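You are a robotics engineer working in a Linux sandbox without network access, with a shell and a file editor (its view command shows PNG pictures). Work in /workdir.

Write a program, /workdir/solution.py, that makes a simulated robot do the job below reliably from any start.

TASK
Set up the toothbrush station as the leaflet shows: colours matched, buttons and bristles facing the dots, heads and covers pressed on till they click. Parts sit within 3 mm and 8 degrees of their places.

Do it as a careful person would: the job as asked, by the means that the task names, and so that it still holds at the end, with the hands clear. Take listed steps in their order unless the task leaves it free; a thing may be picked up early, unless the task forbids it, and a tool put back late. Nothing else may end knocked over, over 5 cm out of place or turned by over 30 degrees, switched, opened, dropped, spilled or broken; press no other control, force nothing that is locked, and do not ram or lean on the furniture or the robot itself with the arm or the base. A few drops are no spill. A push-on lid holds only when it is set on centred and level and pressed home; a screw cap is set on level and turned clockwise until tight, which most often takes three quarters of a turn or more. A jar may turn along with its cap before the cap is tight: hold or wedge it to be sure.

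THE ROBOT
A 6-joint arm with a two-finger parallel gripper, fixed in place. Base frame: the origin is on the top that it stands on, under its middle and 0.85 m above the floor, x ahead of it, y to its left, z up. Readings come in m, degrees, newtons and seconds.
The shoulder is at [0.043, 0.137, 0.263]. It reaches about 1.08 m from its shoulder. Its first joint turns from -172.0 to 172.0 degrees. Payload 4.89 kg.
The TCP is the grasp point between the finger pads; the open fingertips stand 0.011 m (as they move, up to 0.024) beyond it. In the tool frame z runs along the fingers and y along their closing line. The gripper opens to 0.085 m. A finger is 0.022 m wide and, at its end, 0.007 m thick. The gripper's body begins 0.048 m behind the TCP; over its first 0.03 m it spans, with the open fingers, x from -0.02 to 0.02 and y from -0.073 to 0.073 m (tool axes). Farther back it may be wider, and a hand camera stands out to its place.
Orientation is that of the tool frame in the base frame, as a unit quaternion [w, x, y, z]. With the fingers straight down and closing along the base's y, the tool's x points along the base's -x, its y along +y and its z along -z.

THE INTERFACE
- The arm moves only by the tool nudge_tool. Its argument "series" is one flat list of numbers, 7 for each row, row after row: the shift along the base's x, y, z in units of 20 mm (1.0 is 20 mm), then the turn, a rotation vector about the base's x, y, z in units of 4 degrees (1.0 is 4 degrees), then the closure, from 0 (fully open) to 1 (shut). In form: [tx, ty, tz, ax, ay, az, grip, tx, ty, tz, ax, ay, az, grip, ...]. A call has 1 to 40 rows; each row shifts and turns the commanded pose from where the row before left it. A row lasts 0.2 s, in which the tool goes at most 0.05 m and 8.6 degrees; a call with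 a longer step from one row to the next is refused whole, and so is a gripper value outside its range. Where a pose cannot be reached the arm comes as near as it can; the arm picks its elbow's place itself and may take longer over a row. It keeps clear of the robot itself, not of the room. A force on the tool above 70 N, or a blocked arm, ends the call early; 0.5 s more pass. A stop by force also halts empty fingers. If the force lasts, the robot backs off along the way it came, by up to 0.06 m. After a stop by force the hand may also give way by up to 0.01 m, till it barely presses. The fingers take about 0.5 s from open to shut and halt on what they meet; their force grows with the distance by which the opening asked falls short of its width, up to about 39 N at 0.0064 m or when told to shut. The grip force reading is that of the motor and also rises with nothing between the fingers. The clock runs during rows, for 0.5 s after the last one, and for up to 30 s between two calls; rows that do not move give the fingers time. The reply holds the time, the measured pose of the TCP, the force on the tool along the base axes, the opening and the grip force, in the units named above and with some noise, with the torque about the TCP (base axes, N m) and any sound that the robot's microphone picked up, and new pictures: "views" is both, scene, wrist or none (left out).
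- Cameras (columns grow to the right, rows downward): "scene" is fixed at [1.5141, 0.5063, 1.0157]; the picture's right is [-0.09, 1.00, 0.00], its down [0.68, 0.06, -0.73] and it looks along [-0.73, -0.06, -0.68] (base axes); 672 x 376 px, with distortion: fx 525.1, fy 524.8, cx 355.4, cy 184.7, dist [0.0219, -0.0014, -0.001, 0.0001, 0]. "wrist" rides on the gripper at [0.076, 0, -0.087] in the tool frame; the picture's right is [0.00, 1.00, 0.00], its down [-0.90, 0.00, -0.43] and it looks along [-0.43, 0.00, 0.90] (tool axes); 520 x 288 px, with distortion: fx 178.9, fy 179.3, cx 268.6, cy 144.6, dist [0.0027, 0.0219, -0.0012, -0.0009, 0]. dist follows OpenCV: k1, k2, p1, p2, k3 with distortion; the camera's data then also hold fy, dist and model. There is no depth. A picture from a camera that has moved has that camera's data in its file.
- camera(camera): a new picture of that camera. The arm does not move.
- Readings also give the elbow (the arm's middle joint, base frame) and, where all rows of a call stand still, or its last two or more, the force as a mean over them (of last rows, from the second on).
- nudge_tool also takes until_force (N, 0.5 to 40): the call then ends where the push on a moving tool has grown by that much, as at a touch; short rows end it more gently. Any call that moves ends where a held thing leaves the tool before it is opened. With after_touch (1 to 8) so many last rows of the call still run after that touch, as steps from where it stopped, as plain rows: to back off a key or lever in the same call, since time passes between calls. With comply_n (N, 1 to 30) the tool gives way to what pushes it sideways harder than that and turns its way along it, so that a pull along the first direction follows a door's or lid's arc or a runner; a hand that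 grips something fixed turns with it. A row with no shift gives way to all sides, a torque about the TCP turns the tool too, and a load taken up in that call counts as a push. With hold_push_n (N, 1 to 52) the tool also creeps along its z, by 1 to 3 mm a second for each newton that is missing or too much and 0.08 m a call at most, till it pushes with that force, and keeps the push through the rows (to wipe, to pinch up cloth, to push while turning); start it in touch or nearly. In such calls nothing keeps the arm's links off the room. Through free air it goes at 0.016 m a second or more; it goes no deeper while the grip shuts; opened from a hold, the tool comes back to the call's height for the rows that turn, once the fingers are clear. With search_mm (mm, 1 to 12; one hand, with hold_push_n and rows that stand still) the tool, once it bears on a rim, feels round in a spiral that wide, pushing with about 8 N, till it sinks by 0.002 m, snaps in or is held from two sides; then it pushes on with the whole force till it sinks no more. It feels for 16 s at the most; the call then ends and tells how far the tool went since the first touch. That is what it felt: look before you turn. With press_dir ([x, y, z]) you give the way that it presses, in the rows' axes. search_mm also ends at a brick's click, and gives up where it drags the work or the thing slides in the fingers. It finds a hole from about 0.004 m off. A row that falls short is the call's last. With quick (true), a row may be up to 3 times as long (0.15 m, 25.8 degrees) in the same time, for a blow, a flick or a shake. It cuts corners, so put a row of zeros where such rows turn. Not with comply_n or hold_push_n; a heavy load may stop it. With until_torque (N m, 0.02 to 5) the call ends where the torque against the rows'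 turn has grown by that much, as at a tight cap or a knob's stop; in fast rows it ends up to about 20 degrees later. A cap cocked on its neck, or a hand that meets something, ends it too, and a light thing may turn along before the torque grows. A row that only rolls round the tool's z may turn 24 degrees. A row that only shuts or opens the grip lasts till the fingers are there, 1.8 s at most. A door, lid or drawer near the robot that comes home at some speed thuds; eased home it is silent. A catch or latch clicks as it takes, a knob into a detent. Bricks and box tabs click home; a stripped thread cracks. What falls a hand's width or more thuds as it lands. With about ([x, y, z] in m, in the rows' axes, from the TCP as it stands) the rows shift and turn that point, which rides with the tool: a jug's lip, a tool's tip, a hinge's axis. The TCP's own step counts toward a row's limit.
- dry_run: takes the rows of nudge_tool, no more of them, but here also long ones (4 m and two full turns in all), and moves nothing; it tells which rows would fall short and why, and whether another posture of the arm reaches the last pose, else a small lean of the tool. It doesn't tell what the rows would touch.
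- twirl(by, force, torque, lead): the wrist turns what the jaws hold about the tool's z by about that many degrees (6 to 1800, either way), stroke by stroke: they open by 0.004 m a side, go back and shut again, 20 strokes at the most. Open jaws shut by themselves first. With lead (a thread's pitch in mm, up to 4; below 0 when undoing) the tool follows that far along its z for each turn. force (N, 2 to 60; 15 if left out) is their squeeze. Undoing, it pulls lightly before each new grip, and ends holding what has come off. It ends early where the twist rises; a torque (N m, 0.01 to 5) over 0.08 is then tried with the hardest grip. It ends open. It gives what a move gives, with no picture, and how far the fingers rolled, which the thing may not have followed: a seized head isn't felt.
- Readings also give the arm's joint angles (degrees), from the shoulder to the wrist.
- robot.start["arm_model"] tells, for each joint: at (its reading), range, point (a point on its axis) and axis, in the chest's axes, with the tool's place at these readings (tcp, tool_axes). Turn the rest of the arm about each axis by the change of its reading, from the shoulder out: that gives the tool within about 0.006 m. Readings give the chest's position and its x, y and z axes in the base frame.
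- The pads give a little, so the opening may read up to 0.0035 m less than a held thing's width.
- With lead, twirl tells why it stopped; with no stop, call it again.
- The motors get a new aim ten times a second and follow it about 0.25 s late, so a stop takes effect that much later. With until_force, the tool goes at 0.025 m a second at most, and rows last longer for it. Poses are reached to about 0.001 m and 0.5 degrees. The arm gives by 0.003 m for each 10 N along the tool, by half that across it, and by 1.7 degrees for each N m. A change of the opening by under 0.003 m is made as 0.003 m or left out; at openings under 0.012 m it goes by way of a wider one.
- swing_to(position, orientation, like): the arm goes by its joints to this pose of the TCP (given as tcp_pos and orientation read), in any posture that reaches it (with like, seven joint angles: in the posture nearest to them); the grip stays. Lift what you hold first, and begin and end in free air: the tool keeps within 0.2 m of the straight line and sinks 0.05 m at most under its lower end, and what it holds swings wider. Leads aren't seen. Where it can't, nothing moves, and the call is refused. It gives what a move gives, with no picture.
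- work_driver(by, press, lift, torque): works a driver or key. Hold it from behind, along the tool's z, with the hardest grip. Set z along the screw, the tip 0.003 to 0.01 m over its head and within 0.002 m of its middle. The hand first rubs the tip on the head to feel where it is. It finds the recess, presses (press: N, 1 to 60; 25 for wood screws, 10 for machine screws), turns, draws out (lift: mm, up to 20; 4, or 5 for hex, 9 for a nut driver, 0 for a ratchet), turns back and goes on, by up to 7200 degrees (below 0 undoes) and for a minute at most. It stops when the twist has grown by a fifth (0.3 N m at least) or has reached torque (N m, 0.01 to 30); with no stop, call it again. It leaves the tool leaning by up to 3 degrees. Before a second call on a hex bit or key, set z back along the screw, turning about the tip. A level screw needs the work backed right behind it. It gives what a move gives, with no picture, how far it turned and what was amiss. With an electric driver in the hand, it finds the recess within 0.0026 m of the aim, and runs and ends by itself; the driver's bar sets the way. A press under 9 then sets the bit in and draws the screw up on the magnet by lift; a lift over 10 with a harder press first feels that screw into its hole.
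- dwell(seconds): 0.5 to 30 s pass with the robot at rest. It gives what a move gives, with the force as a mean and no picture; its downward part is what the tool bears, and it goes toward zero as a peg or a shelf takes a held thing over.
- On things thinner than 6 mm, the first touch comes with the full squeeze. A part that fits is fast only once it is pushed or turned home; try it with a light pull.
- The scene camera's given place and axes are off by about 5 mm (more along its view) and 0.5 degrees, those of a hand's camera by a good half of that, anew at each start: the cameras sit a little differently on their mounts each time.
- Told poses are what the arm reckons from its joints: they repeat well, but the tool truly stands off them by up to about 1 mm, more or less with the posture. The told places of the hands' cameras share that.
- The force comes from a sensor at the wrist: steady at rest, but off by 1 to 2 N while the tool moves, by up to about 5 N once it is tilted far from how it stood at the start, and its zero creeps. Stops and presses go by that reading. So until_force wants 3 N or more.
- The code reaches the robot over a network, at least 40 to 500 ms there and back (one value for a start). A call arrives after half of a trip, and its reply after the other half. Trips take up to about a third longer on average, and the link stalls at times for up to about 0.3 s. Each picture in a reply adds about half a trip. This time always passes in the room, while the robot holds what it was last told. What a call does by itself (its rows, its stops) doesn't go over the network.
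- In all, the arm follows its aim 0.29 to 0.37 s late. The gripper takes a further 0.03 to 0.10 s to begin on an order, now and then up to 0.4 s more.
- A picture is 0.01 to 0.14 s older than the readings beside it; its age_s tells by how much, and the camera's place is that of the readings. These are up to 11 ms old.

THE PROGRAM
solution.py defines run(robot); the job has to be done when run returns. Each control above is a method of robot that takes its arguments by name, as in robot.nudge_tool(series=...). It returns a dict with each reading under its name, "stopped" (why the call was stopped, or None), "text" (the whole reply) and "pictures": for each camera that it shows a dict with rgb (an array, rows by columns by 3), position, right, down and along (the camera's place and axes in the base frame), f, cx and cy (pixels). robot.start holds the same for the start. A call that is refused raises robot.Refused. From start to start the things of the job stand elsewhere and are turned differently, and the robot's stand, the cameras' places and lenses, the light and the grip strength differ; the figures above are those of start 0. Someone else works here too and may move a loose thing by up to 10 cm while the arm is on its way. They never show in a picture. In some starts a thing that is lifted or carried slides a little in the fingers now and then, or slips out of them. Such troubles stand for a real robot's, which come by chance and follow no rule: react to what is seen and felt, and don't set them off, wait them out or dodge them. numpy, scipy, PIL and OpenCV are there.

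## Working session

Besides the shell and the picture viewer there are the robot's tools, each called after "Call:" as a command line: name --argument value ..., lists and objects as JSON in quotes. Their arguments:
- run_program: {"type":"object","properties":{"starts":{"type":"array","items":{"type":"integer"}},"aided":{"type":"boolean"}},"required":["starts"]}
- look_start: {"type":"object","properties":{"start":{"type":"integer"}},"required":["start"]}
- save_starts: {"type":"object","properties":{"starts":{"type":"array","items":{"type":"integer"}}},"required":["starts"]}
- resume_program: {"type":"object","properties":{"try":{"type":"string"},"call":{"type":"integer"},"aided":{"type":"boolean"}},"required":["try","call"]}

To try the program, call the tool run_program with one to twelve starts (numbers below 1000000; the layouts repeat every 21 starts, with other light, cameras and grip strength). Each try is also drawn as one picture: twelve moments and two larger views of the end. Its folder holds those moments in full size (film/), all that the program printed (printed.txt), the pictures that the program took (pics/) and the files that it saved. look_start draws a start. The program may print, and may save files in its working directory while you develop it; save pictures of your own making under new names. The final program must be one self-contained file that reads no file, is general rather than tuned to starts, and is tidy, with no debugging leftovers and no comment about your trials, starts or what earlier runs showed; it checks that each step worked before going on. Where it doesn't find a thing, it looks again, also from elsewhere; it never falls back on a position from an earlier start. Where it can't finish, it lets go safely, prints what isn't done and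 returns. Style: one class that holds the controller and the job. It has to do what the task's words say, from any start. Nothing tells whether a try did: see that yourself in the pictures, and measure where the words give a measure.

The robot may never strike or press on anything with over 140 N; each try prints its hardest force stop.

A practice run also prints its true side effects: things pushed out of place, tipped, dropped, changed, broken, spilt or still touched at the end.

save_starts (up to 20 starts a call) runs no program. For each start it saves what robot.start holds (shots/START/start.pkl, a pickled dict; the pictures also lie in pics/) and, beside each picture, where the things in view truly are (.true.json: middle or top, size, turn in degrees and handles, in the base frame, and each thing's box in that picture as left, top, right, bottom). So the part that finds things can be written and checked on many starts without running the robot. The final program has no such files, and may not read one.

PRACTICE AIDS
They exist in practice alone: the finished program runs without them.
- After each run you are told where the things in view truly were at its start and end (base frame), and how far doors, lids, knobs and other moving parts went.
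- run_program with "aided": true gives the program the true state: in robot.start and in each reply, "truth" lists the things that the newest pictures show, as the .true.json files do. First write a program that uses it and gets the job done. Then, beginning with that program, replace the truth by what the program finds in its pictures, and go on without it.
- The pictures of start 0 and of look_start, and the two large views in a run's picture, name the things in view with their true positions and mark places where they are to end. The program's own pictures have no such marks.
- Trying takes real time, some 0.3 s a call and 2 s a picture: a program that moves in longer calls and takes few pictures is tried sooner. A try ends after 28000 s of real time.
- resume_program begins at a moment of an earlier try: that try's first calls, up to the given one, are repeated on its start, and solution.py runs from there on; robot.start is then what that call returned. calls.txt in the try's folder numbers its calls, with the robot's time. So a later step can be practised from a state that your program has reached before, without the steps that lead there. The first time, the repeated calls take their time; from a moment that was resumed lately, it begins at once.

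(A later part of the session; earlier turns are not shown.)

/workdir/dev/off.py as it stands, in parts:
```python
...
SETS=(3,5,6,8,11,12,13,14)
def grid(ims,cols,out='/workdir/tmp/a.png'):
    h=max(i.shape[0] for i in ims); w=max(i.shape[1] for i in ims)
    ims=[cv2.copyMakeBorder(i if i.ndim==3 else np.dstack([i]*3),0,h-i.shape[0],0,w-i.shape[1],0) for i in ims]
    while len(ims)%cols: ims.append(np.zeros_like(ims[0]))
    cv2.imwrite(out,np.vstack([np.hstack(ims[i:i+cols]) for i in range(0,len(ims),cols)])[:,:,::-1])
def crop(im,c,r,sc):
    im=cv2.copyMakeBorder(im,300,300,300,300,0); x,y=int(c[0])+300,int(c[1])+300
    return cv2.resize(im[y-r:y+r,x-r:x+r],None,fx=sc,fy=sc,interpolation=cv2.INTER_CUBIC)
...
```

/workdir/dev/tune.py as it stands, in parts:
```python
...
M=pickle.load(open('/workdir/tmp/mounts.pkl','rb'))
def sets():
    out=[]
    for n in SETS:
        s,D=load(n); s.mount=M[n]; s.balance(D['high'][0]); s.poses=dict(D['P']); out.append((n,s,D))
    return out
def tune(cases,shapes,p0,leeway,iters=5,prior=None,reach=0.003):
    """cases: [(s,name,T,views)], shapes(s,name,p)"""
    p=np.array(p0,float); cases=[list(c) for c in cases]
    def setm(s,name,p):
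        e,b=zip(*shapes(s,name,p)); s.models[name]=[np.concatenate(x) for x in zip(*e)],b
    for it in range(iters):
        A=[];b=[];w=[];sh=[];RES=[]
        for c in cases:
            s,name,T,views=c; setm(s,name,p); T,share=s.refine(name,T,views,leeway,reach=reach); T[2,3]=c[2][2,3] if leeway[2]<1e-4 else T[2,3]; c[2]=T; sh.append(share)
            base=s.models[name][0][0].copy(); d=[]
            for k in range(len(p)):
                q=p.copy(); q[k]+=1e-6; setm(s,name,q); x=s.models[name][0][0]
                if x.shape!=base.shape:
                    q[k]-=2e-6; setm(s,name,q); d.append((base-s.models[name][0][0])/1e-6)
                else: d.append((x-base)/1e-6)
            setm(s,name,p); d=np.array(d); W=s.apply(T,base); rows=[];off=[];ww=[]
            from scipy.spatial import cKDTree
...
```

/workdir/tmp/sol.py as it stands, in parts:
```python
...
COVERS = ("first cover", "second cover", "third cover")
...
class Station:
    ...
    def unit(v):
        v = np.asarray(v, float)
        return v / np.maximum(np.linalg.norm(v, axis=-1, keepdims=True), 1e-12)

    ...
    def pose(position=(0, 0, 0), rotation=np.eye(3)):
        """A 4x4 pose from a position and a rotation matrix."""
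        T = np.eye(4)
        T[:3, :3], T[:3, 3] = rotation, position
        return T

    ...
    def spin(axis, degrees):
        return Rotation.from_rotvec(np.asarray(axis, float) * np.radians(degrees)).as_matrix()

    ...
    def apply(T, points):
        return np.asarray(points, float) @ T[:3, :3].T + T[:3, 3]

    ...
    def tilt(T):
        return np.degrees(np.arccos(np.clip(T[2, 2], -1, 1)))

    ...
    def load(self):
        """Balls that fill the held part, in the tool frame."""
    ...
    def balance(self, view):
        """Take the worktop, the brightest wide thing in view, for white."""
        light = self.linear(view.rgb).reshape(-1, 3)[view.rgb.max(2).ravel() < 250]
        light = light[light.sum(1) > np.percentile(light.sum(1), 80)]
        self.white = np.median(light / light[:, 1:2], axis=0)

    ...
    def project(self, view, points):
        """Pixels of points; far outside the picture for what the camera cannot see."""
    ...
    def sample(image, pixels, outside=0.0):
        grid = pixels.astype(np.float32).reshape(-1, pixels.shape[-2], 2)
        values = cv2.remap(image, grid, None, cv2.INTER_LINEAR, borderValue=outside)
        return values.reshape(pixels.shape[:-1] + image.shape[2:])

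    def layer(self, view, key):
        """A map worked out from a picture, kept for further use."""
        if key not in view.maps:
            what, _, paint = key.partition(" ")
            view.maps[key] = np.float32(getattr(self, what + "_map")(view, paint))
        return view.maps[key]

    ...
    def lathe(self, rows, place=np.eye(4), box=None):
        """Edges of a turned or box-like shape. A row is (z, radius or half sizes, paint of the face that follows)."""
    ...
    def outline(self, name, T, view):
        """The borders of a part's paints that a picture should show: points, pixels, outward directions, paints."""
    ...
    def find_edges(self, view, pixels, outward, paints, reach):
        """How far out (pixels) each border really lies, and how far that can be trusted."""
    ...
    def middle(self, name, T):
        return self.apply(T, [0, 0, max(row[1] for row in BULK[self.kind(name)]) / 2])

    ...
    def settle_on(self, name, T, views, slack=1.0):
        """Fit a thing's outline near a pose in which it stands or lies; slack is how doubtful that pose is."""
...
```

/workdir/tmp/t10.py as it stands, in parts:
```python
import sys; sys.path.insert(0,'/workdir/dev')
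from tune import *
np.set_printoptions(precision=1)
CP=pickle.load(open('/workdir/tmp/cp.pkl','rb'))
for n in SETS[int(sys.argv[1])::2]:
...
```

```bash
cd /workdir; export OMP_NUM_THREADS=1; cat > tmp/t11.py <<'E'
import sys; sys.path.insert(0,'/workdir/dev')
from tune import *
CP=pickle.load(open('/workdir/tmp/cp.pkl','rb'))
ims=[]
for n in (3,11,12,6):
    s,D=load(n); s.mount=M[n]; s.balance(D['high'][0]); s.poses={}
    for k in sol.COVERS[:2]:
        T=CP[n,k]; print(n,k,T[:3,3],T[:3,2],[ (o['yaw'],o['tilt']) for o in D['truth'] if 'cover' in o['name']][sol.COVERS.index(k)])
        for v in D[k]:
            im=crop(v.rgb,s.project(v,s.middle(k,T)),32,4); c=s.project(v,s.middle(k,T)); p=s.project(v,s.apply(T,[0,0,.062])); q=((p-[int(c[0])-32,int(c[1])-32]+.5)*4-.5)
            cv2.circle(im,(int(q[0]),int(q[1])),3,(255,0,0),-1); ims.append(im)
grid(ims,6)
E
python3 tmp/t11.py; grep -i cover tmp/layouts.txt | head -70 | cut -c1-150
```

```text
3 first cover [0.5575 0.5698 0.0191] [-0.5595  0.8289 -0.0001] (-56.0, 90)
3 second cover [0.6215 0.6526 0.0189] [-0.0878  0.9961 -0.    ] (96.0, 90)
11 first cover [1.0258 0.0054 0.0193] [-0.1934  0.9811 -0.    ] (-169.0, 90)
11 second cover [0.8957 0.0132 0.0184] [-0.2627  0.9649  0.0001] (16.0, 90)
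12 first cover [0.8678 0.084  0.0063] [-0.0003 -0.0004  1.    ] (-1.0, 0)
12 second cover [1.1255 0.1603 0.0129] [-0.9975 -0.0705  0.0002] (94.0, 90)
6 first cover [0.8511 0.0454 0.0064] [-0.0001 -0.0003  1.    ] (0.0, 0)
6 second cover [1.1311 0.0938 0.0128] [-0.9997  0.0241  0.0001] (177.0, 90)
     clear head cover [0.592, 0.631, 0.03] [0.026, 0.026, 0.047] 45.0
     clear head cover [0.627, 0.667, 0.03] [0.026, 0.026, 0.047] 45.0
     clear head cover [0.663, 0.702, 0.03] [0.026, 0.026, 0.047] 45.0
     clear head cover [0.848, 0.032, 0.03] [0.026, 0.026, 0.047] 2.0
     clear head cover [0.898, 0.034, 0.03] [0.026, 0.026, 0.047] 2.0
     clear head cover [0.948, 0.036, 0.03] [0.026, 0.026, 0.047] 2.0
     clear head cover [0.855, 0.043, 0.019] [0.026, 0.026, 0.047] -91.0
     clear head cover [1.017, 0.047, 0.019] [0.026, 0.026, 0.047] 171.0
     clear head cover [0.973, 0.045, 0.03] [0.026, 0.026, 0.047] -2.0
     clear head cover [0.547, 0.587, 0.019] [0.026, 0.026, 0.047] -56.0
     clear head cover [0.62, 0.675, 0.019] [0.026, 0.026, 0.047] 96.0
     clear head cover [0.621, 0.757, 0.013] [0.026, 0.026, 0.047] 40.0
     clear head cover [0.685, -0.539, 0.03] [0.026, 0.026, 0.047] -45.0
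     clear head cover [0.707, -0.576, 0.019] [0.026, 0.026, 0.047] 103.0
     clear head cover [0.755, -0.609, 0.03] [0.026, 0.026, 0.047] -45.0
     clear head cover [0.649, -0.574, 0.03] [0.026, 0.026, 0.047] -45.0
     clear head cover [0.744, -0.694, 0.019] [0.026, 0.026, 0.047] -122.0
     clear head cover [0.708, -0.624, 0.019] [0.026, 0.026, 0.047] 126.0
     clear head cover [0.851, 0.045, 0.03] [0.026, 0.026, 0.047] 0.0
     clear head cover [1.107, 0.095, 0.013] [0.026, 0.026, 0.047] 177.0
     clear head cover [0.948, 0.103, 0.013] [0.026, 0.026, 0.047] 91.0
     clear head cover [0.659, -0.518, 0.03] [0.026, 0.026, 0.047] -45.0
     clear head cover [0.751, -0.634, 0.019] [0.026, 0.026, 0.047] -127.0
     clear head cover [0.73, -0.588, 0.03] [0.026, 0.026, 0.047] -45.0
     clear head cover [0.871, 0.04, 0.03] [0.026, 0.026, 0.047] 1.0
     clear head cover [1.034, 0.094, 0.013] [0.026, 0.026, 0.047] -179.0
     clear head cover [0.971, 0.041, 0.03] [0.026, 0.026, 0.047] 1.0
     clear head cover [0.884, 0.04, 0.03] [0.026, 0.026, 0.047] 0.0
     clear head cover [0.934, 0.04, 0.03] [0.026, 0.026, 0.047] 0.0
     clear head cover [0.984, 0.04, 0.03] [0.026, 0.026, 0.047] 0.0
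     clear head cover [0.85, 0.046, 0.03] [0.026, 0.026, 0.047] -4.0
     clear head cover [0.922, 0.038, 0.019] [0.026, 0.026, 0.047] 173.0
     clear head cover [0.975, 0.042, 0.019] [0.026, 0.026, 0.047] 161.0
     clear head cover [1.02, 0.029, 0.019] [0.026, 0.026, 0.047] -169.0
     clear head cover [0.888, 0.036, 0.018] [0.026, 0.026, 0.047] 16.0
     clear head cover [0.944, 0.041, 0.018] [0.026, 0.026, 0.047] -88.0
     clear head cover [0.868, 0.083, 0.03] [0.026, 0.026, 0.047] -1.0
     clear head cover [1.102, 0.157, 0.013] [0.026, 0.026, 0.047] 94.0
     clear head cover [0.968, 0.082, 0.03] [0.026, 0.026, 0.047] -1.0
     clear head cover [0.855, 0.031, 0.019] [0.026, 0.026, 0.047] -86.0
     clear head cover [1.013, 0.016, 0.019] [0.026, 0.026, 0.047] -66.0
     clear head cover [0.913, 0.034, 0.019] [0.026, 0.026, 0.047] 56.0
     clear head cover [0.995, 0.215, 0.013] [0.026, 0.026, 0.047] -43.0
     clear head cover [0.915, 0.053, 0.03] [0.026, 0.026, 0.047] 0.0
     clear head cover [0.965, 0.053, 0.03] [0.026, 0.026, 0.047] 0.0
     clear head cover [0.856, 0.035, 0.03] [0.026, 0.026, 0.047] -1.0
     clear head cover [0.907, 0.019, 0.019] [0.026, 0.026, 0.047] -87.0
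     clear head cover [0.956, 0.034, 0.03] [0.026, 0.026, 0.047] -1.0
     clear head cover [0.88, 0.045, 0.03] [0.026, 0.026, 0.047] 1.0
     clear head cover [0.93, 0.046, 0.03] [0.026, 0.026, 0.047] 1.0
     clear head cover [0.98, 0.047, 0.03] [0.026, 0.026, 0.047] 1.0
     clear head cover [0.562, 0.612, 0.03] [0.026, 0.026, 0.047] 47.0
     clear head cover [0.67, 0.712, 0.019] [0.026, 0.026, 0.047] 63.0
     clear head cover [0.629, 0.685, 0.03] [0.026, 0.026, 0.047] 47.0
     clear head cover [0.871, 0.039, 0.03] [0.026, 0.026, 0.047] 2.0
     clear head cover [0.921, 0.041, 0.03] [0.026, 0.026, 0.047] 2.0
     clear head cover [0.986, 0.048, 0.019] [0.026, 0.026, 0.047] -107.0
     clear head cover [0.881, 0.031, 0.03] [0.026, 0.026, 0.047] 1.0
     clear head cover [0.931, 0.032, 0.03] [0.026, 0.026, 0.047] 1.0
     clear head cover [0.981, 0.033, 0.03] [0.026, 0.026, 0.047] 1.0
```

View /workdir/tmp/a.png

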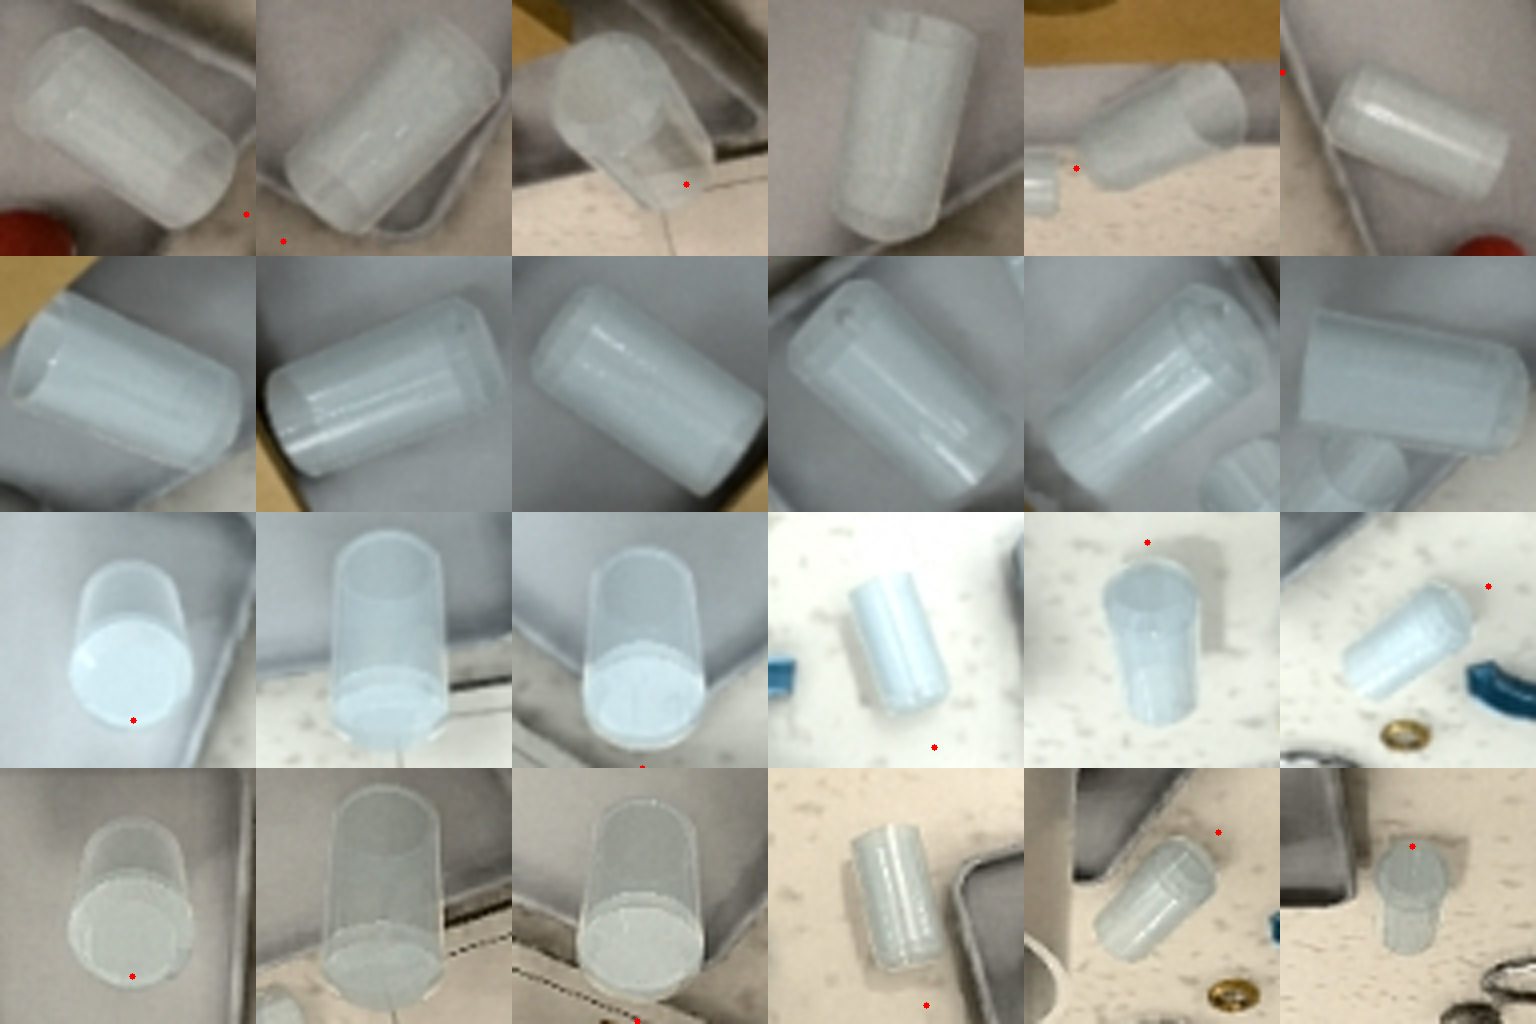

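```bash
cd /workdir; export OMP_NUM_THREADS=1; sed -n 30,60p dev/tune.py; sed -i 's/T,share=s.refine(name,T,views,leeway,reach=reach);/f=s.refine(name,T,views,leeway,reach=reach); T,share=f.pose,f.share;/' dev/tune.py
cat > tmp/t12.py <<'E'
import sys; sys.path.insert(0,'/workdir/dev')
from tune import *
CP=pickle.load(open('/workdir/tmp/cp.pkl','rb'))
# mean offset profile along the axis, with a plain cylinder
ims=[]
for n in SETS:
    s,D=load(n); s.mount=M[n]; s.balance(D['high'][0]); s.poses={}
    for k in sol.COVERS:
        T=CP[n,k]
        if s.tilt(T)<30: continue
        e,b=zip(s.lathe([(0,0,'clear'),(0,.013,'clear'),(.047,.013,'clear'),(.047,0,'')])); s.models[k]=[np.concatenate(x) for x in zip(*e)],b
        T=s.settle_on(k,T,D[k]).pose
        # rectified mean picture in the plane through the axis that faces each camera
        acc=[]
        for v in D[k]:
            eye=(v.told@s.mount)[:3,3]; m=s.middle(k,T); ax=T[:3,2]; side=s.unit(np.cross(ax,eye-m))
            a,b_=np.meshgrid(np.arange(-.036,.036,.0003),np.arange(-.018,.018,.0003))
            im=s.sample(v.rgb,s.project(v,m+a[...,None]*ax+b_[...,None]*side)).astype(float); im=np.uint8(np.clip((im-im.mean())*2.2+128,0,255))
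            cv2.putText(im,f'{n}{k[0]} {np.degrees(np.arcsin(s.unit(eye-m)@ax)):.0f}',(2,12),0,.45,(255,0,0)); ims.append(im)
        CP[n,k]=T
grid(ims,6)
pickle.dump(CP,open('/workdir/tmp/cp2.pkl','wb'))
E
python3 tmp/t12.py
```

```text
                pull=np.stack([((s.project(v,P+e)-px)*n).sum(1) for e in 1e-5*np.eye(3)],1)/1e-5
                o,t=s.find_edges(v,px,n,pt,2.5)
                J=np.einsum('knj,nj->nk',d[:,idx]@T[:3,:3].T,pull)
                Jp=np.hstack([pull,np.cross(P-s.middle(name,T),pull)])*np.array(leeway)*np.repeat([1,np.pi/180],3)
                rows.append(np.hstack([J,Jp])); off.append(o); RES.append((np.median(np.linalg.norm(pull,axis=1)),np.median(o),np.median(abs(o)),len(o))); ww.append(t/(1+(o/0.9)**2))
            if not rows: continue
            R=np.vstack(rows);o=np.concatenate(off);ww=np.concatenate(ww)
            Hh=R.T@(R*ww[:,None]); g=R.T@(o*ww); k=len(p); Hh[k:,k:]+=np.eye(6)
            S=Hh[:k,k:]@np.linalg.inv(Hh[k:,k:]); A.append(Hh[:k,:k]-S@Hh[k:,:k]); b.append(g[:k]-S@g[k:])
        pr=np.diag(1/np.broadcast_to(prior if prior is not None else 0.0004,len(p))**2)
        p=p+np.linalg.solve(sum(A)+pr,sum(b))
        RES=np.array(RES); RES=RES[RES[:,3]>25]; h=RES[:,0]>np.median(RES[:,0])
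        if it in (0,iters-1): print(it,np.round(p*1000,2),round(np.mean(sh),3),"near",RES[h,:3].mean(0),"far",RES[~h,:3].mean(0))
    return p,cases
```

View /workdir/tmp/a.png

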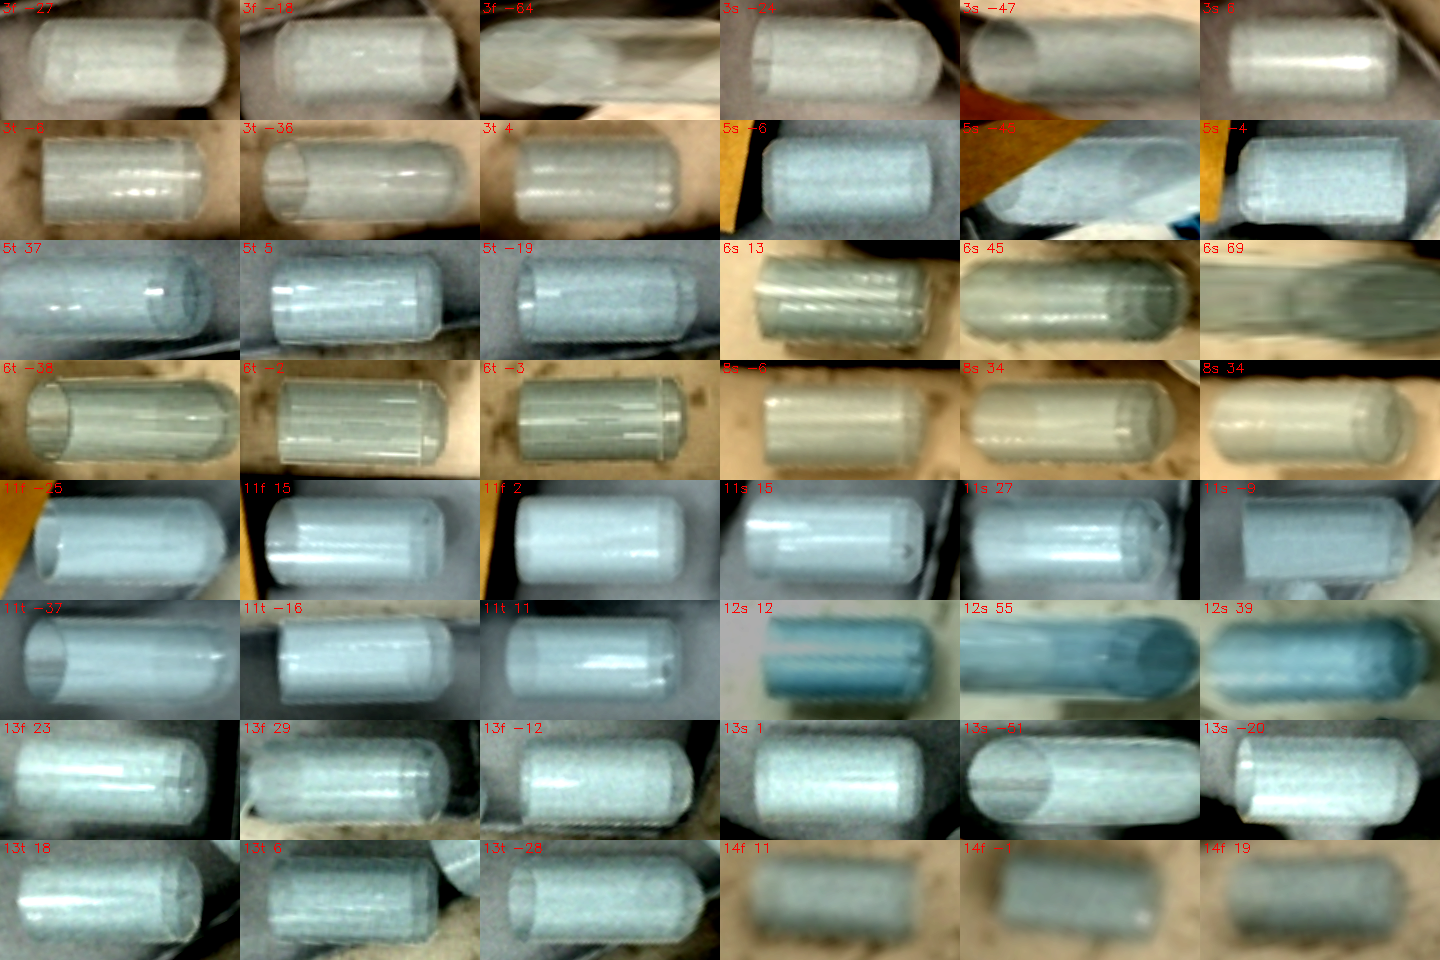

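```bash
cd /workdir; export OMP_NUM_THREADS=1; cat > tmp/t13.py <<'E'
import sys; sys.path.insert(0,'/workdir/dev')
from tune import *
CP=pickle.load(open('/workdir/tmp/cp2.pkl','rb'))
S=sets(); cases=[]; lab=[]
for n,s,D in S:
    s.poses={}
    over=s.pose([0,0,.047],s.spin([1,0,0],180))
    for k in sol.COVERS:
        if (n,k[0]) in((3,'f'),(5,'s')): CP[n,k]=CP[n,k]@over
        cases.append((s,k,CP[n,k],D[k])); lab.append((n,k))
def shapes(s,name,p):
    return [s.lathe([(0,0,'clear'),(0,p[0],'clear'),(.0395,p[1],'clear'),(.0415,p[2],'clear'),(p[5],p[3],'clear'),(p[6],p[4],'clear'),(p[6],0,'')])]
p,cases=tune(cases,shapes,[.0126,.0126,.013,.013,.0095,.0435,.047],(.002,.002,.001,2,2,2),6,prior=.0006)
for (n,k),c in zip(lab,cases): CP[n,k]=c[2]
pickle.dump(CP,open('/workdir/tmp/cp3.pkl','wb'))
def soft(s,k,T,vs,sig):
    tot=0;cnt=0
    for v in vs:
        P,px,nn,pt=s.outline(k,T,v)
        if len(P)<4: continue
        o,t=s.find_edges(v,px,nn,pt,2.5); tot+=((t>.2)/(1+(o/sig)**2)).sum(); cnt+=len(P)
    return tot/cnt
for (n,k),(s,_,T,vs) in zip(lab,cases):
    over=s.pose([0,0,.047],s.spin([1,0,0],180))
    a=s.settle_on(k,T,vs); b=s.settle_on(k,T@over,vs)
    print(n,k[0],'lying' if s.tilt(T)>30 else 'stand',f'share {a.share:.2f} {b.share:.2f}',*[f'| {soft(s,k,a.pose,vs,g)-soft(s,k,b.pose,vs,g):.3f}' for g in (.4,.7,1.2)])
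E
python3 tmp/t13.py
```

```text
0 [12.52 12.71 13.01 12.69  9.33 43.73 47.07] 0.778 near [1183.9781   -0.0894    0.5108] far [1002.5287   -0.0528    0.5366]
5 [12.41 12.81 12.93 11.69  8.9  44.87 47.2 ] 0.804 near [1176.4796    0.0098    0.4554] far [1000.9088   -0.0679    0.5331]
3 f lying share 0.77 0.70 | 0.013 | 0.026 | 0.036
3 s lying share 0.83 0.78 | 0.031 | 0.029 | 0.020
3 t lying share 0.81 0.68 | 0.111 | 0.116 | 0.096
5 f stand share 0.81 0.80 | 0.056 | 0.036 | 0.020
5 s lying share 0.71 0.69 | 0.065 | 0.043 | 0.021
5 t lying share 0.78 0.69 | 0.078 | 0.095 | 0.091
6 f stand share 0.89 0.81 | 0.017 | 0.030 | 0.028
6 s lying share 0.81 0.72 | 0.078 | 0.058 | 0.037
6 t lying share 0.84 0.87 | -0.030 | -0.027 | -0.016
8 f stand share 0.89 0.90 | 0.030 | 0.013 | 0.001
8 s lying share 0.78 0.62 | 0.104 | 0.101 | 0.081
8 t stand share 0.72 0.74 | 0.038 | 0.021 | 0.005
11 f lying share 0.84 0.83 | 0.077 | 0.058 | 0.033
11 s lying share 0.91 0.79 | 0.095 | 0.098 | 0.080
11 t lying share 0.85 0.74 | 0.074 | 0.067 | 0.039
12 f stand share 0.91 0.89 | 0.010 | 0.014 | 0.015
12 s lying share 0.85 0.74 | 0.026 | 0.037 | 0.044
12 t stand share 0.84 0.83 | 0.081 | 0.057 | 0.039
13 f lying share 0.71 0.59 | 0.094 | 0.096 | 0.077
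13 s lying share 0.77 0.69 | 0.076 | 0.073 | 0.058
13 t lying share 0.75 0.70 | 0.020 | 0.030 | 0.035
14 f lying share 0.80 0.81 | 0.034 | 0.006 | -0.013
14 s stand share 0.80 0.78 | 0.035 | 0.031 | 0.025
14 t stand share 0.81 0.78 | 0.009 | 0.015 | 0.015
```

```bash
cd /workdir; export OMP_NUM_THREADS=1; cat > tmp/t14.py <<'E'
import sys; sys.path.insert(0,'/workdir/dev')
from tune import *
CP=pickle.load(open('/workdir/tmp/cp3.pkl','rb'))
S=sets()
def misfit(s,T,views,al=.5,zt=.042,zd=.040,blur=.8,grow=.003,show=None):
    a=np.linspace(0,2*np.pi,24,endpoint=False); tot=0
    for v in views:
        def hull(*rings):
            pts=np.vstack([np.c_[r*np.cos(a),r*np.sin(a),z+0*a] for r,z in rings]); px=s.project(v,s.apply(T,pts))
            im=np.zeros(v.rgb.shape[:2],np.uint8)
            c=px.mean(0).astype(int)-50
            big=np.zeros((400,400),np.uint8); cv2.fillConvexPoly(big,cv2.convexHull(np.int32(((px-c+.5)*4-.5)*16)),1,8,4)
            big=cv2.resize(np.float32(big),(100,100),interpolation=cv2.INTER_AREA)
            return cv2.warpAffine(big,np.float32([[1,0,c[0]],[0,1,c[1]]]),v.rgb.shape[1::-1])
        n=2*hull((.0126,0),(.0126,zt))-hull((.0126,0))-hull((.0126,zt))+hull((.013,zd),(.013,.043),(.009,.047))
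        f=cv2.GaussianBlur(1-al**n,(0,0),blur)
        for z0,z1 in((-grow,.009),(.038,.047+grow)):
            m=hull((.013+grow,z0),(.013+grow,z1))*s.layer(v,'free hand')>.5
            if m.sum()<50: continue
            A=np.c_[np.ones(m.sum()),f[m]]; y=np.float32(v.rgb[m]); r=y-A@np.linalg.lstsq(A,y,rcond=None)[0]
            tot+=np.log(np.abs(r).mean())
        if show is not None: show+= [crop(np.uint8(f*255),s.project(v,s.middle('first cover',T)),32,3),crop(v.rgb,s.project(v,s.middle('first cover',T)),32,3)]
    return tot
def shapes(s,name):
    return [s.lathe([(0,0,'clear'),(0,.0124,'clear'),(.0415,.0129,'clear'),(.045,.0117,'clear'),(.0472,.0089,'clear'),(.0472,0,'')])]
C=[]
for n,s,D in S:
    s.poses={}; over=s.pose([0,0,.047],s.spin([1,0,0],180))
    for k in sol.COVERS:
        e,b=zip(*shapes(s,k)); s.models[k]=[np.concatenate(x) for x in zip(*e)],b
        C.append((n,k,s,s.settle_on(k,CP[n,k],D[k]).pose,s.settle_on(k,CP[n,k]@over,D[k]).pose,D[k]))
print([f'{n}{k[0]}{"L" if s.tilt(a)>30 else "S"}' for n,k,s,a,b,v in C])
np.set_printoptions(precision=2,linewidth=250)
for kw in ({},{'al':.7},{'al':.35},{'zt':.040},{'zt':.044},{'grow':.0015},{'grow':0},{'blur':1.3}):
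    d=np.array([misfit(s,b,v,**kw)-misfit(s,a,v,**kw) for n,k,s,a,b,v in C]); print(kw,d,(d<0).sum())
ims=[]
for i in (0,3,8,12): n,k,s,a,b,v=C[i]; misfit(s,a,v,show=ims)
grid(ims,6)
E
python3 tmp/t14.py
```

```text
['3fL', '3sL', '3tL', '5fS', '5sL', '5tL', '6fS', '6sL', '6tL', '8fS', '8sL', '8tS', '11fL', '11sL', '11tL', '12fS', '12sL', '12tS', '13fL', '13sL', '13tL', '14fL', '14sS', '14tS']
{} [ 0.42 -0.16 -0.27  0.82 -0.1  -0.22  0.81  0.25  0.03  0.94  0.04  0.42  0.32  0.08  0.34  0.99 -0.27  0.6  -0.2   0.21 -0.14  0.07  0.58  0.17] 7
{'al': 0.7} [ 0.43 -0.14 -0.25  0.92 -0.22 -0.29  0.95  0.27  0.06  1.08  0.02  0.52  0.37  0.01  0.37  1.06 -0.34  0.76 -0.23  0.26 -0.14  0.06  0.58  0.25] 7
{'al': 0.35} [ 0.38 -0.18 -0.28  0.68  0.   -0.17  0.65  0.18  0.01  0.74  0.07  0.31  0.27  0.12  0.32  0.83 -0.24  0.42 -0.18  0.13 -0.15  0.07  0.52  0.09] 6
{'zt': 0.04} [ 0.47 -0.17 -0.22  0.92 -0.04 -0.19  0.9   0.29  0.02  1.06  0.08  0.48  0.35  0.2   0.43  1.09 -0.25  0.65 -0.05  0.32 -0.08  0.05  0.64  0.2 ] 7
{'zt': 0.044} [ 0.33 -0.17 -0.32  0.74 -0.08 -0.19  0.73  0.19  0.04  0.84 -0.    0.34  0.19 -0.05  0.25  0.99 -0.29  0.55 -0.31  0.19 -0.16  0.09  0.53  0.15] 9
{'grow': 0.0015} [ 0.36 -0.17 -0.23  0.96 -0.18 -0.25  0.9   0.09  0.16  1.05 -0.04  0.55  0.41 -0.14  0.42  1.04 -0.3   0.83 -0.16  0.23 -0.16  0.13  0.54  0.14] 9
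{'grow': 0} [ 0.22 -0.   -0.09  0.43 -0.22 -0.45  0.32  0.04  0.05  0.74 -0.18  0.02  0.63 -0.25  0.47  0.42 -0.46  0.67 -0.12 -0.05 -0.05  0.13 -0.31 -0.35] 12
{'blur': 1.3} [ 0.42 -0.18 -0.27  0.85 -0.12 -0.24  0.84  0.21  0.03  0.99  0.04  0.43  0.33  0.02  0.33  1.07 -0.3   0.67 -0.25  0.27 -0.14  0.07  0.61  0.17] 7
```

View /workdir/tmp/a.png

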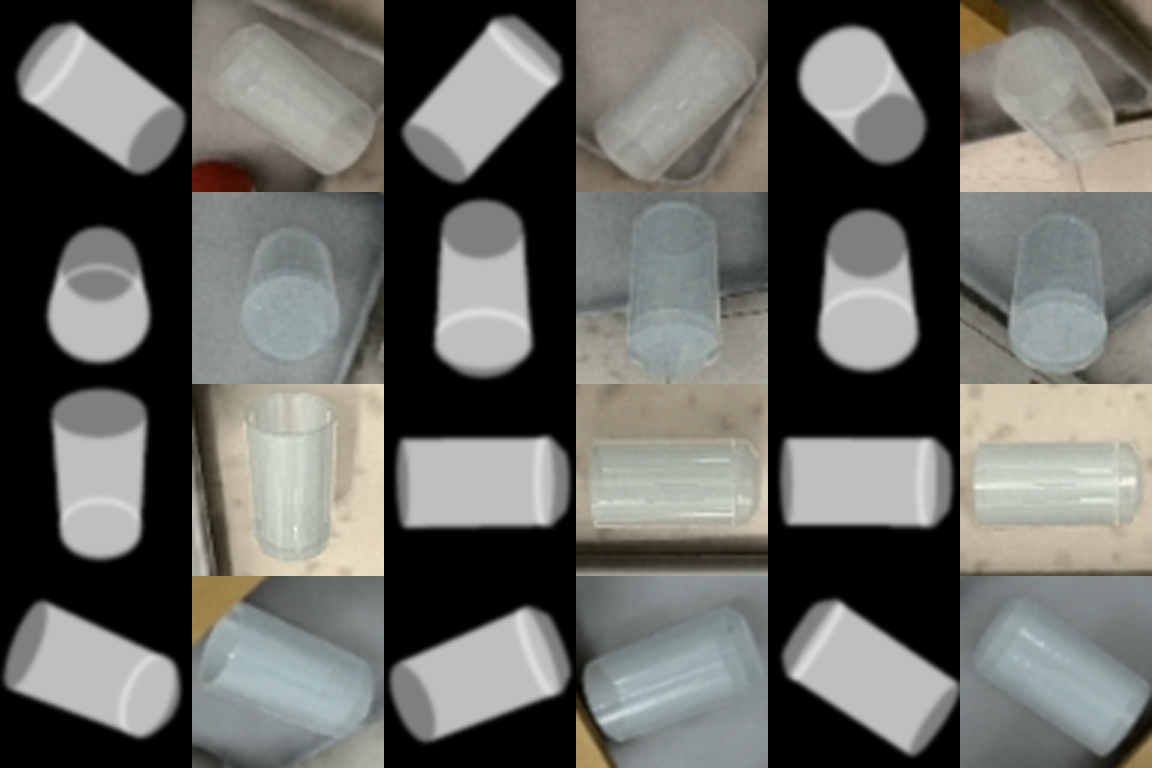

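```bash
cd /workdir; export OMP_NUM_THREADS=1; python3 - <<'E'
t=open('tmp/t14.py').read()
a=t.index('def misfit'); b=t.index('def shapes')
t=t[:a]+'''def misfit(s,T0,views,zt=.0405,blur=.8,grow=.002,rt=.009,shifts=(-.001,0,.001),lin=False,pw=1,both=False):
    a=np.linspace(0,2*np.pi,24,endpoint=False); tot=0
    for v in views:
        c=s.project(v,s.middle('first cover',T0)).astype(int)-50
        rgb=np.float32(crop(v.rgb,c+50,50,1)); free=crop(s.layer(v,'free hand'),c+50,50,1); res=[]
        def hull(T,*rings):
            pts=np.vstack([np.c_[r*np.cos(a),r*np.sin(a),z+0*a] for r,z in rings]); px=s.project(v,s.apply(T,pts))
            big=np.zeros((400,400),np.uint8); cv2.fillConvexPoly(big,cv2.convexHull(np.int32(((px-c+.5)*4-.5)*16)),1,8,4)
            return cv2.GaussianBlur(cv2.resize(np.float32(big),(100,100),interpolation=cv2.INTER_AREA),(0,0),blur)
        for dz in shifts:
            T=T0@s.pose([0,0,dz]); e=0
            body=hull(T,(.0125,0),(.013,.043),(rt,.047)); yy,xx=np.mgrid[:100,:100]
            for z0,z1,end in((-grow,.009,hull(T,(.0125,0))),(.038,.047+grow,hull(T,(.013,zt),(.013,.043),(rt,.047)))):
                m=hull(T0,(.013+grow,z0),(.013+grow,z1))*free>.5
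                if m.sum()<50: continue
                A=np.c_[np.ones(m.sum()),body[m],end[m]]
                if lin: A=np.c_[A,xx[m],yy[m]]
                y=rgb[m]; r=y-A@np.linalg.lstsq(A,y,rcond=None)[0]
                e+=np.log((np.abs(r)**pw).mean())/pw
            res.append(e)
        tot+=min(res)
    return tot
'''+t[b:]
t=t[:t.index('for kw in')]+'''for kw in ({},{'shifts':(0,)},{'lin':True},{'pw':2},{'pw':.5},{'zt':.039},{'zt':.042},{'grow':.001},{'grow':.003},{'rt':.008},{'rt':.0105},{'blur':.5}):
    d=np.array([misfit(s,b,v,**kw)-misfit(s,a,v,**kw) for n,k,s,a,b,v in C]); print(kw,d,(d<0).sum())
'''
open('tmp/t15.py','w').write(t)
E
python3 tmp/t15.py
```

```text
['3fL', '3sL', '3tL', '5fS', '5sL', '5tL', '6fS', '6sL', '6tL', '8fS', '8sL', '8tS', '11fL', '11sL', '11tL', '12fS', '12sL', '12tS', '13fL', '13sL', '13tL', '14fL', '14sS', '14tS']
{} [ 0.15 -0.16 -0.14 -0.2   0.03 -0.26 -0.09 -0.09  0.09 -0.16  0.07 -0.3   0.18 -0.16  0.35 -0.15 -0.52 -0.51 -0.24 -0.01 -0.22  0.1  -0.04 -0.42] 17
{'shifts': (0,)} [ 0.23 -0.18 -0.06 -0.05  0.05 -0.18  0.03 -0.09  0.06 -0.06  0.04 -0.23  0.15  0.03  0.47 -0.18 -0.54 -0.32 -0.31  0.01 -0.17  0.1  -0.05 -0.36] 14
{'lin': True} [ 0.32 -0.17  0.   -0.2   0.34 -0.13 -0.16 -0.01  0.02 -0.1  -0.11 -0.4   0.15  0.22  0.17 -0.19 -0.14 -0.84  0.1  -0.29 -0.46  0.08  0.06 -0.22] 14
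{'pw': 2} [ 0.22  0.01 -0.19 -0.19  0.06 -0.11 -0.06 -0.01  0.09 -0.09  0.12 -0.44  0.28 -0.08  0.35 -0.27 -0.32 -0.71 -0.13  0.05 -0.22  0.12 -0.07 -0.47] 15
{'pw': 0.5} [ 0.06 -0.25 -0.13 -0.22  0.06 -0.4  -0.07 -0.17  0.09 -0.23 -0.03 -0.16  0.12 -0.2   0.37 -0.18 -0.7  -0.37 -0.33 -0.04 -0.25  0.08  0.02 -0.38] 17
{'zt': 0.039} [ 0.15 -0.18 -0.15 -0.31 -0.01 -0.32 -0.18 -0.12  0.07 -0.17  0.03 -0.38  0.15 -0.24  0.32 -0.16 -0.61 -0.6  -0.35 -0.05 -0.26  0.1  -0.16 -0.47] 18
{'zt': 0.042} [ 0.16 -0.14 -0.14 -0.22  0.07 -0.22 -0.05 -0.08  0.12 -0.17  0.11 -0.31  0.2  -0.13  0.37 -0.2  -0.44 -0.49 -0.17  0.03 -0.14  0.11 -0.05 -0.41] 16
{'grow': 0.001} [-0.02 -0.09 -0.17 -0.27 -0.   -0.19 -0.14 -0.11  0.1  -0.24 -0.03 -0.2   0.28 -0.28  0.4  -0.16 -0.49 -0.26 -0.22 -0.04 -0.18  0.12 -0.18 -0.58] 20
{'grow': 0.003} [ 0.14 -0.13 -0.15 -0.2   0.   -0.23 -0.12 -0.13 -0.   -0.16  0.07 -0.33  0.16 -0.01  0.29 -0.11 -0.45 -0.43 -0.26  0.05 -0.17  0.03  0.02 -0.3 ] 16
{'rt': 0.008} [ 0.18 -0.18 -0.17 -0.2   0.09 -0.26 -0.09 -0.09  0.09 -0.15  0.09 -0.29  0.2  -0.11  0.33 -0.14 -0.53 -0.51 -0.18 -0.05 -0.21  0.09 -0.04 -0.43] 17
{'rt': 0.0105} [ 0.15 -0.12 -0.1  -0.2  -0.03 -0.25 -0.1  -0.1   0.09 -0.13  0.07 -0.33  0.15 -0.2   0.38 -0.11 -0.52 -0.57 -0.35  0.06 -0.2   0.11 -0.03 -0.38] 17
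{'blur': 0.5} [ 0.17 -0.13 -0.14 -0.17  0.01 -0.26 -0.07 -0.06  0.08 -0.16  0.04 -0.28  0.17 -0.16  0.36 -0.16 -0.44 -0.52 -0.22 -0.03 -0.24  0.13 -0.07 -0.41] 17
```

```bash
cd /workdir; export OMP_NUM_THREADS=1; cat > tmp/t16.py <<'E'
import sys; sys.path.insert(0,'/workdir/dev')
from tune import *
import matplotlib; matplotlib.use('Agg'); import matplotlib.pyplot as plt
E
python3 tmp/t16.py 2>&1 | tail -1; cat > tmp/t16.py <<'E'
import sys; sys.path.insert(0,'/workdir/dev')
from tune import *
CP=pickle.load(open('/workdir/tmp/cp2.pkl','rb'))
ims=[]
for n,s,D in sets():
    s.poses={}; over=s.pose([0,0,.047],s.spin([1,0,0],180))
    for k in sol.COVERS:
        T=CP[n,k]
        if (n,k[0]) in((3,'f'),(5,'s')): T=T@over
        if s.tilt(T)<30: continue
        for v in D[k]:
            eye=s.apply(np.linalg.inv(T),(v.told@s.mount)[:3,3]); a0=np.arctan2(eye[1],eye[0])
            z,a=np.meshgrid(np.arange(-.012,.0595,.0003),a0+np.radians(np.linspace(-80,80,90)))
            im=s.sample(v.rgb,s.project(v,s.apply(T,np.dstack([.0128*np.cos(a),.0128*np.sin(a),z])))).astype(float)
            m=im[20:70,60:180].mean((0,1)); im=np.uint8(np.clip((im-m)*3.5+150,0,255))
            cv2.putText(im,f'{n}{k[0]} {np.degrees(np.arcsin(s.unit(eye-[0,0,.0235])[2])):.0f}',(60,12),0,.45,(255,0,0))
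            for zz in (0,.040,.047): x=int((zz+.012)/.0003); im[-8:,x]=(255,0,0)
            ims.append(cv2.copyMakeBorder(im,2,2,0,2,0))
grid(ims,6)
E
python3 tmp/t16.py
```

```text
ModuleNotFoundError: No module named 'matplotlib'
```

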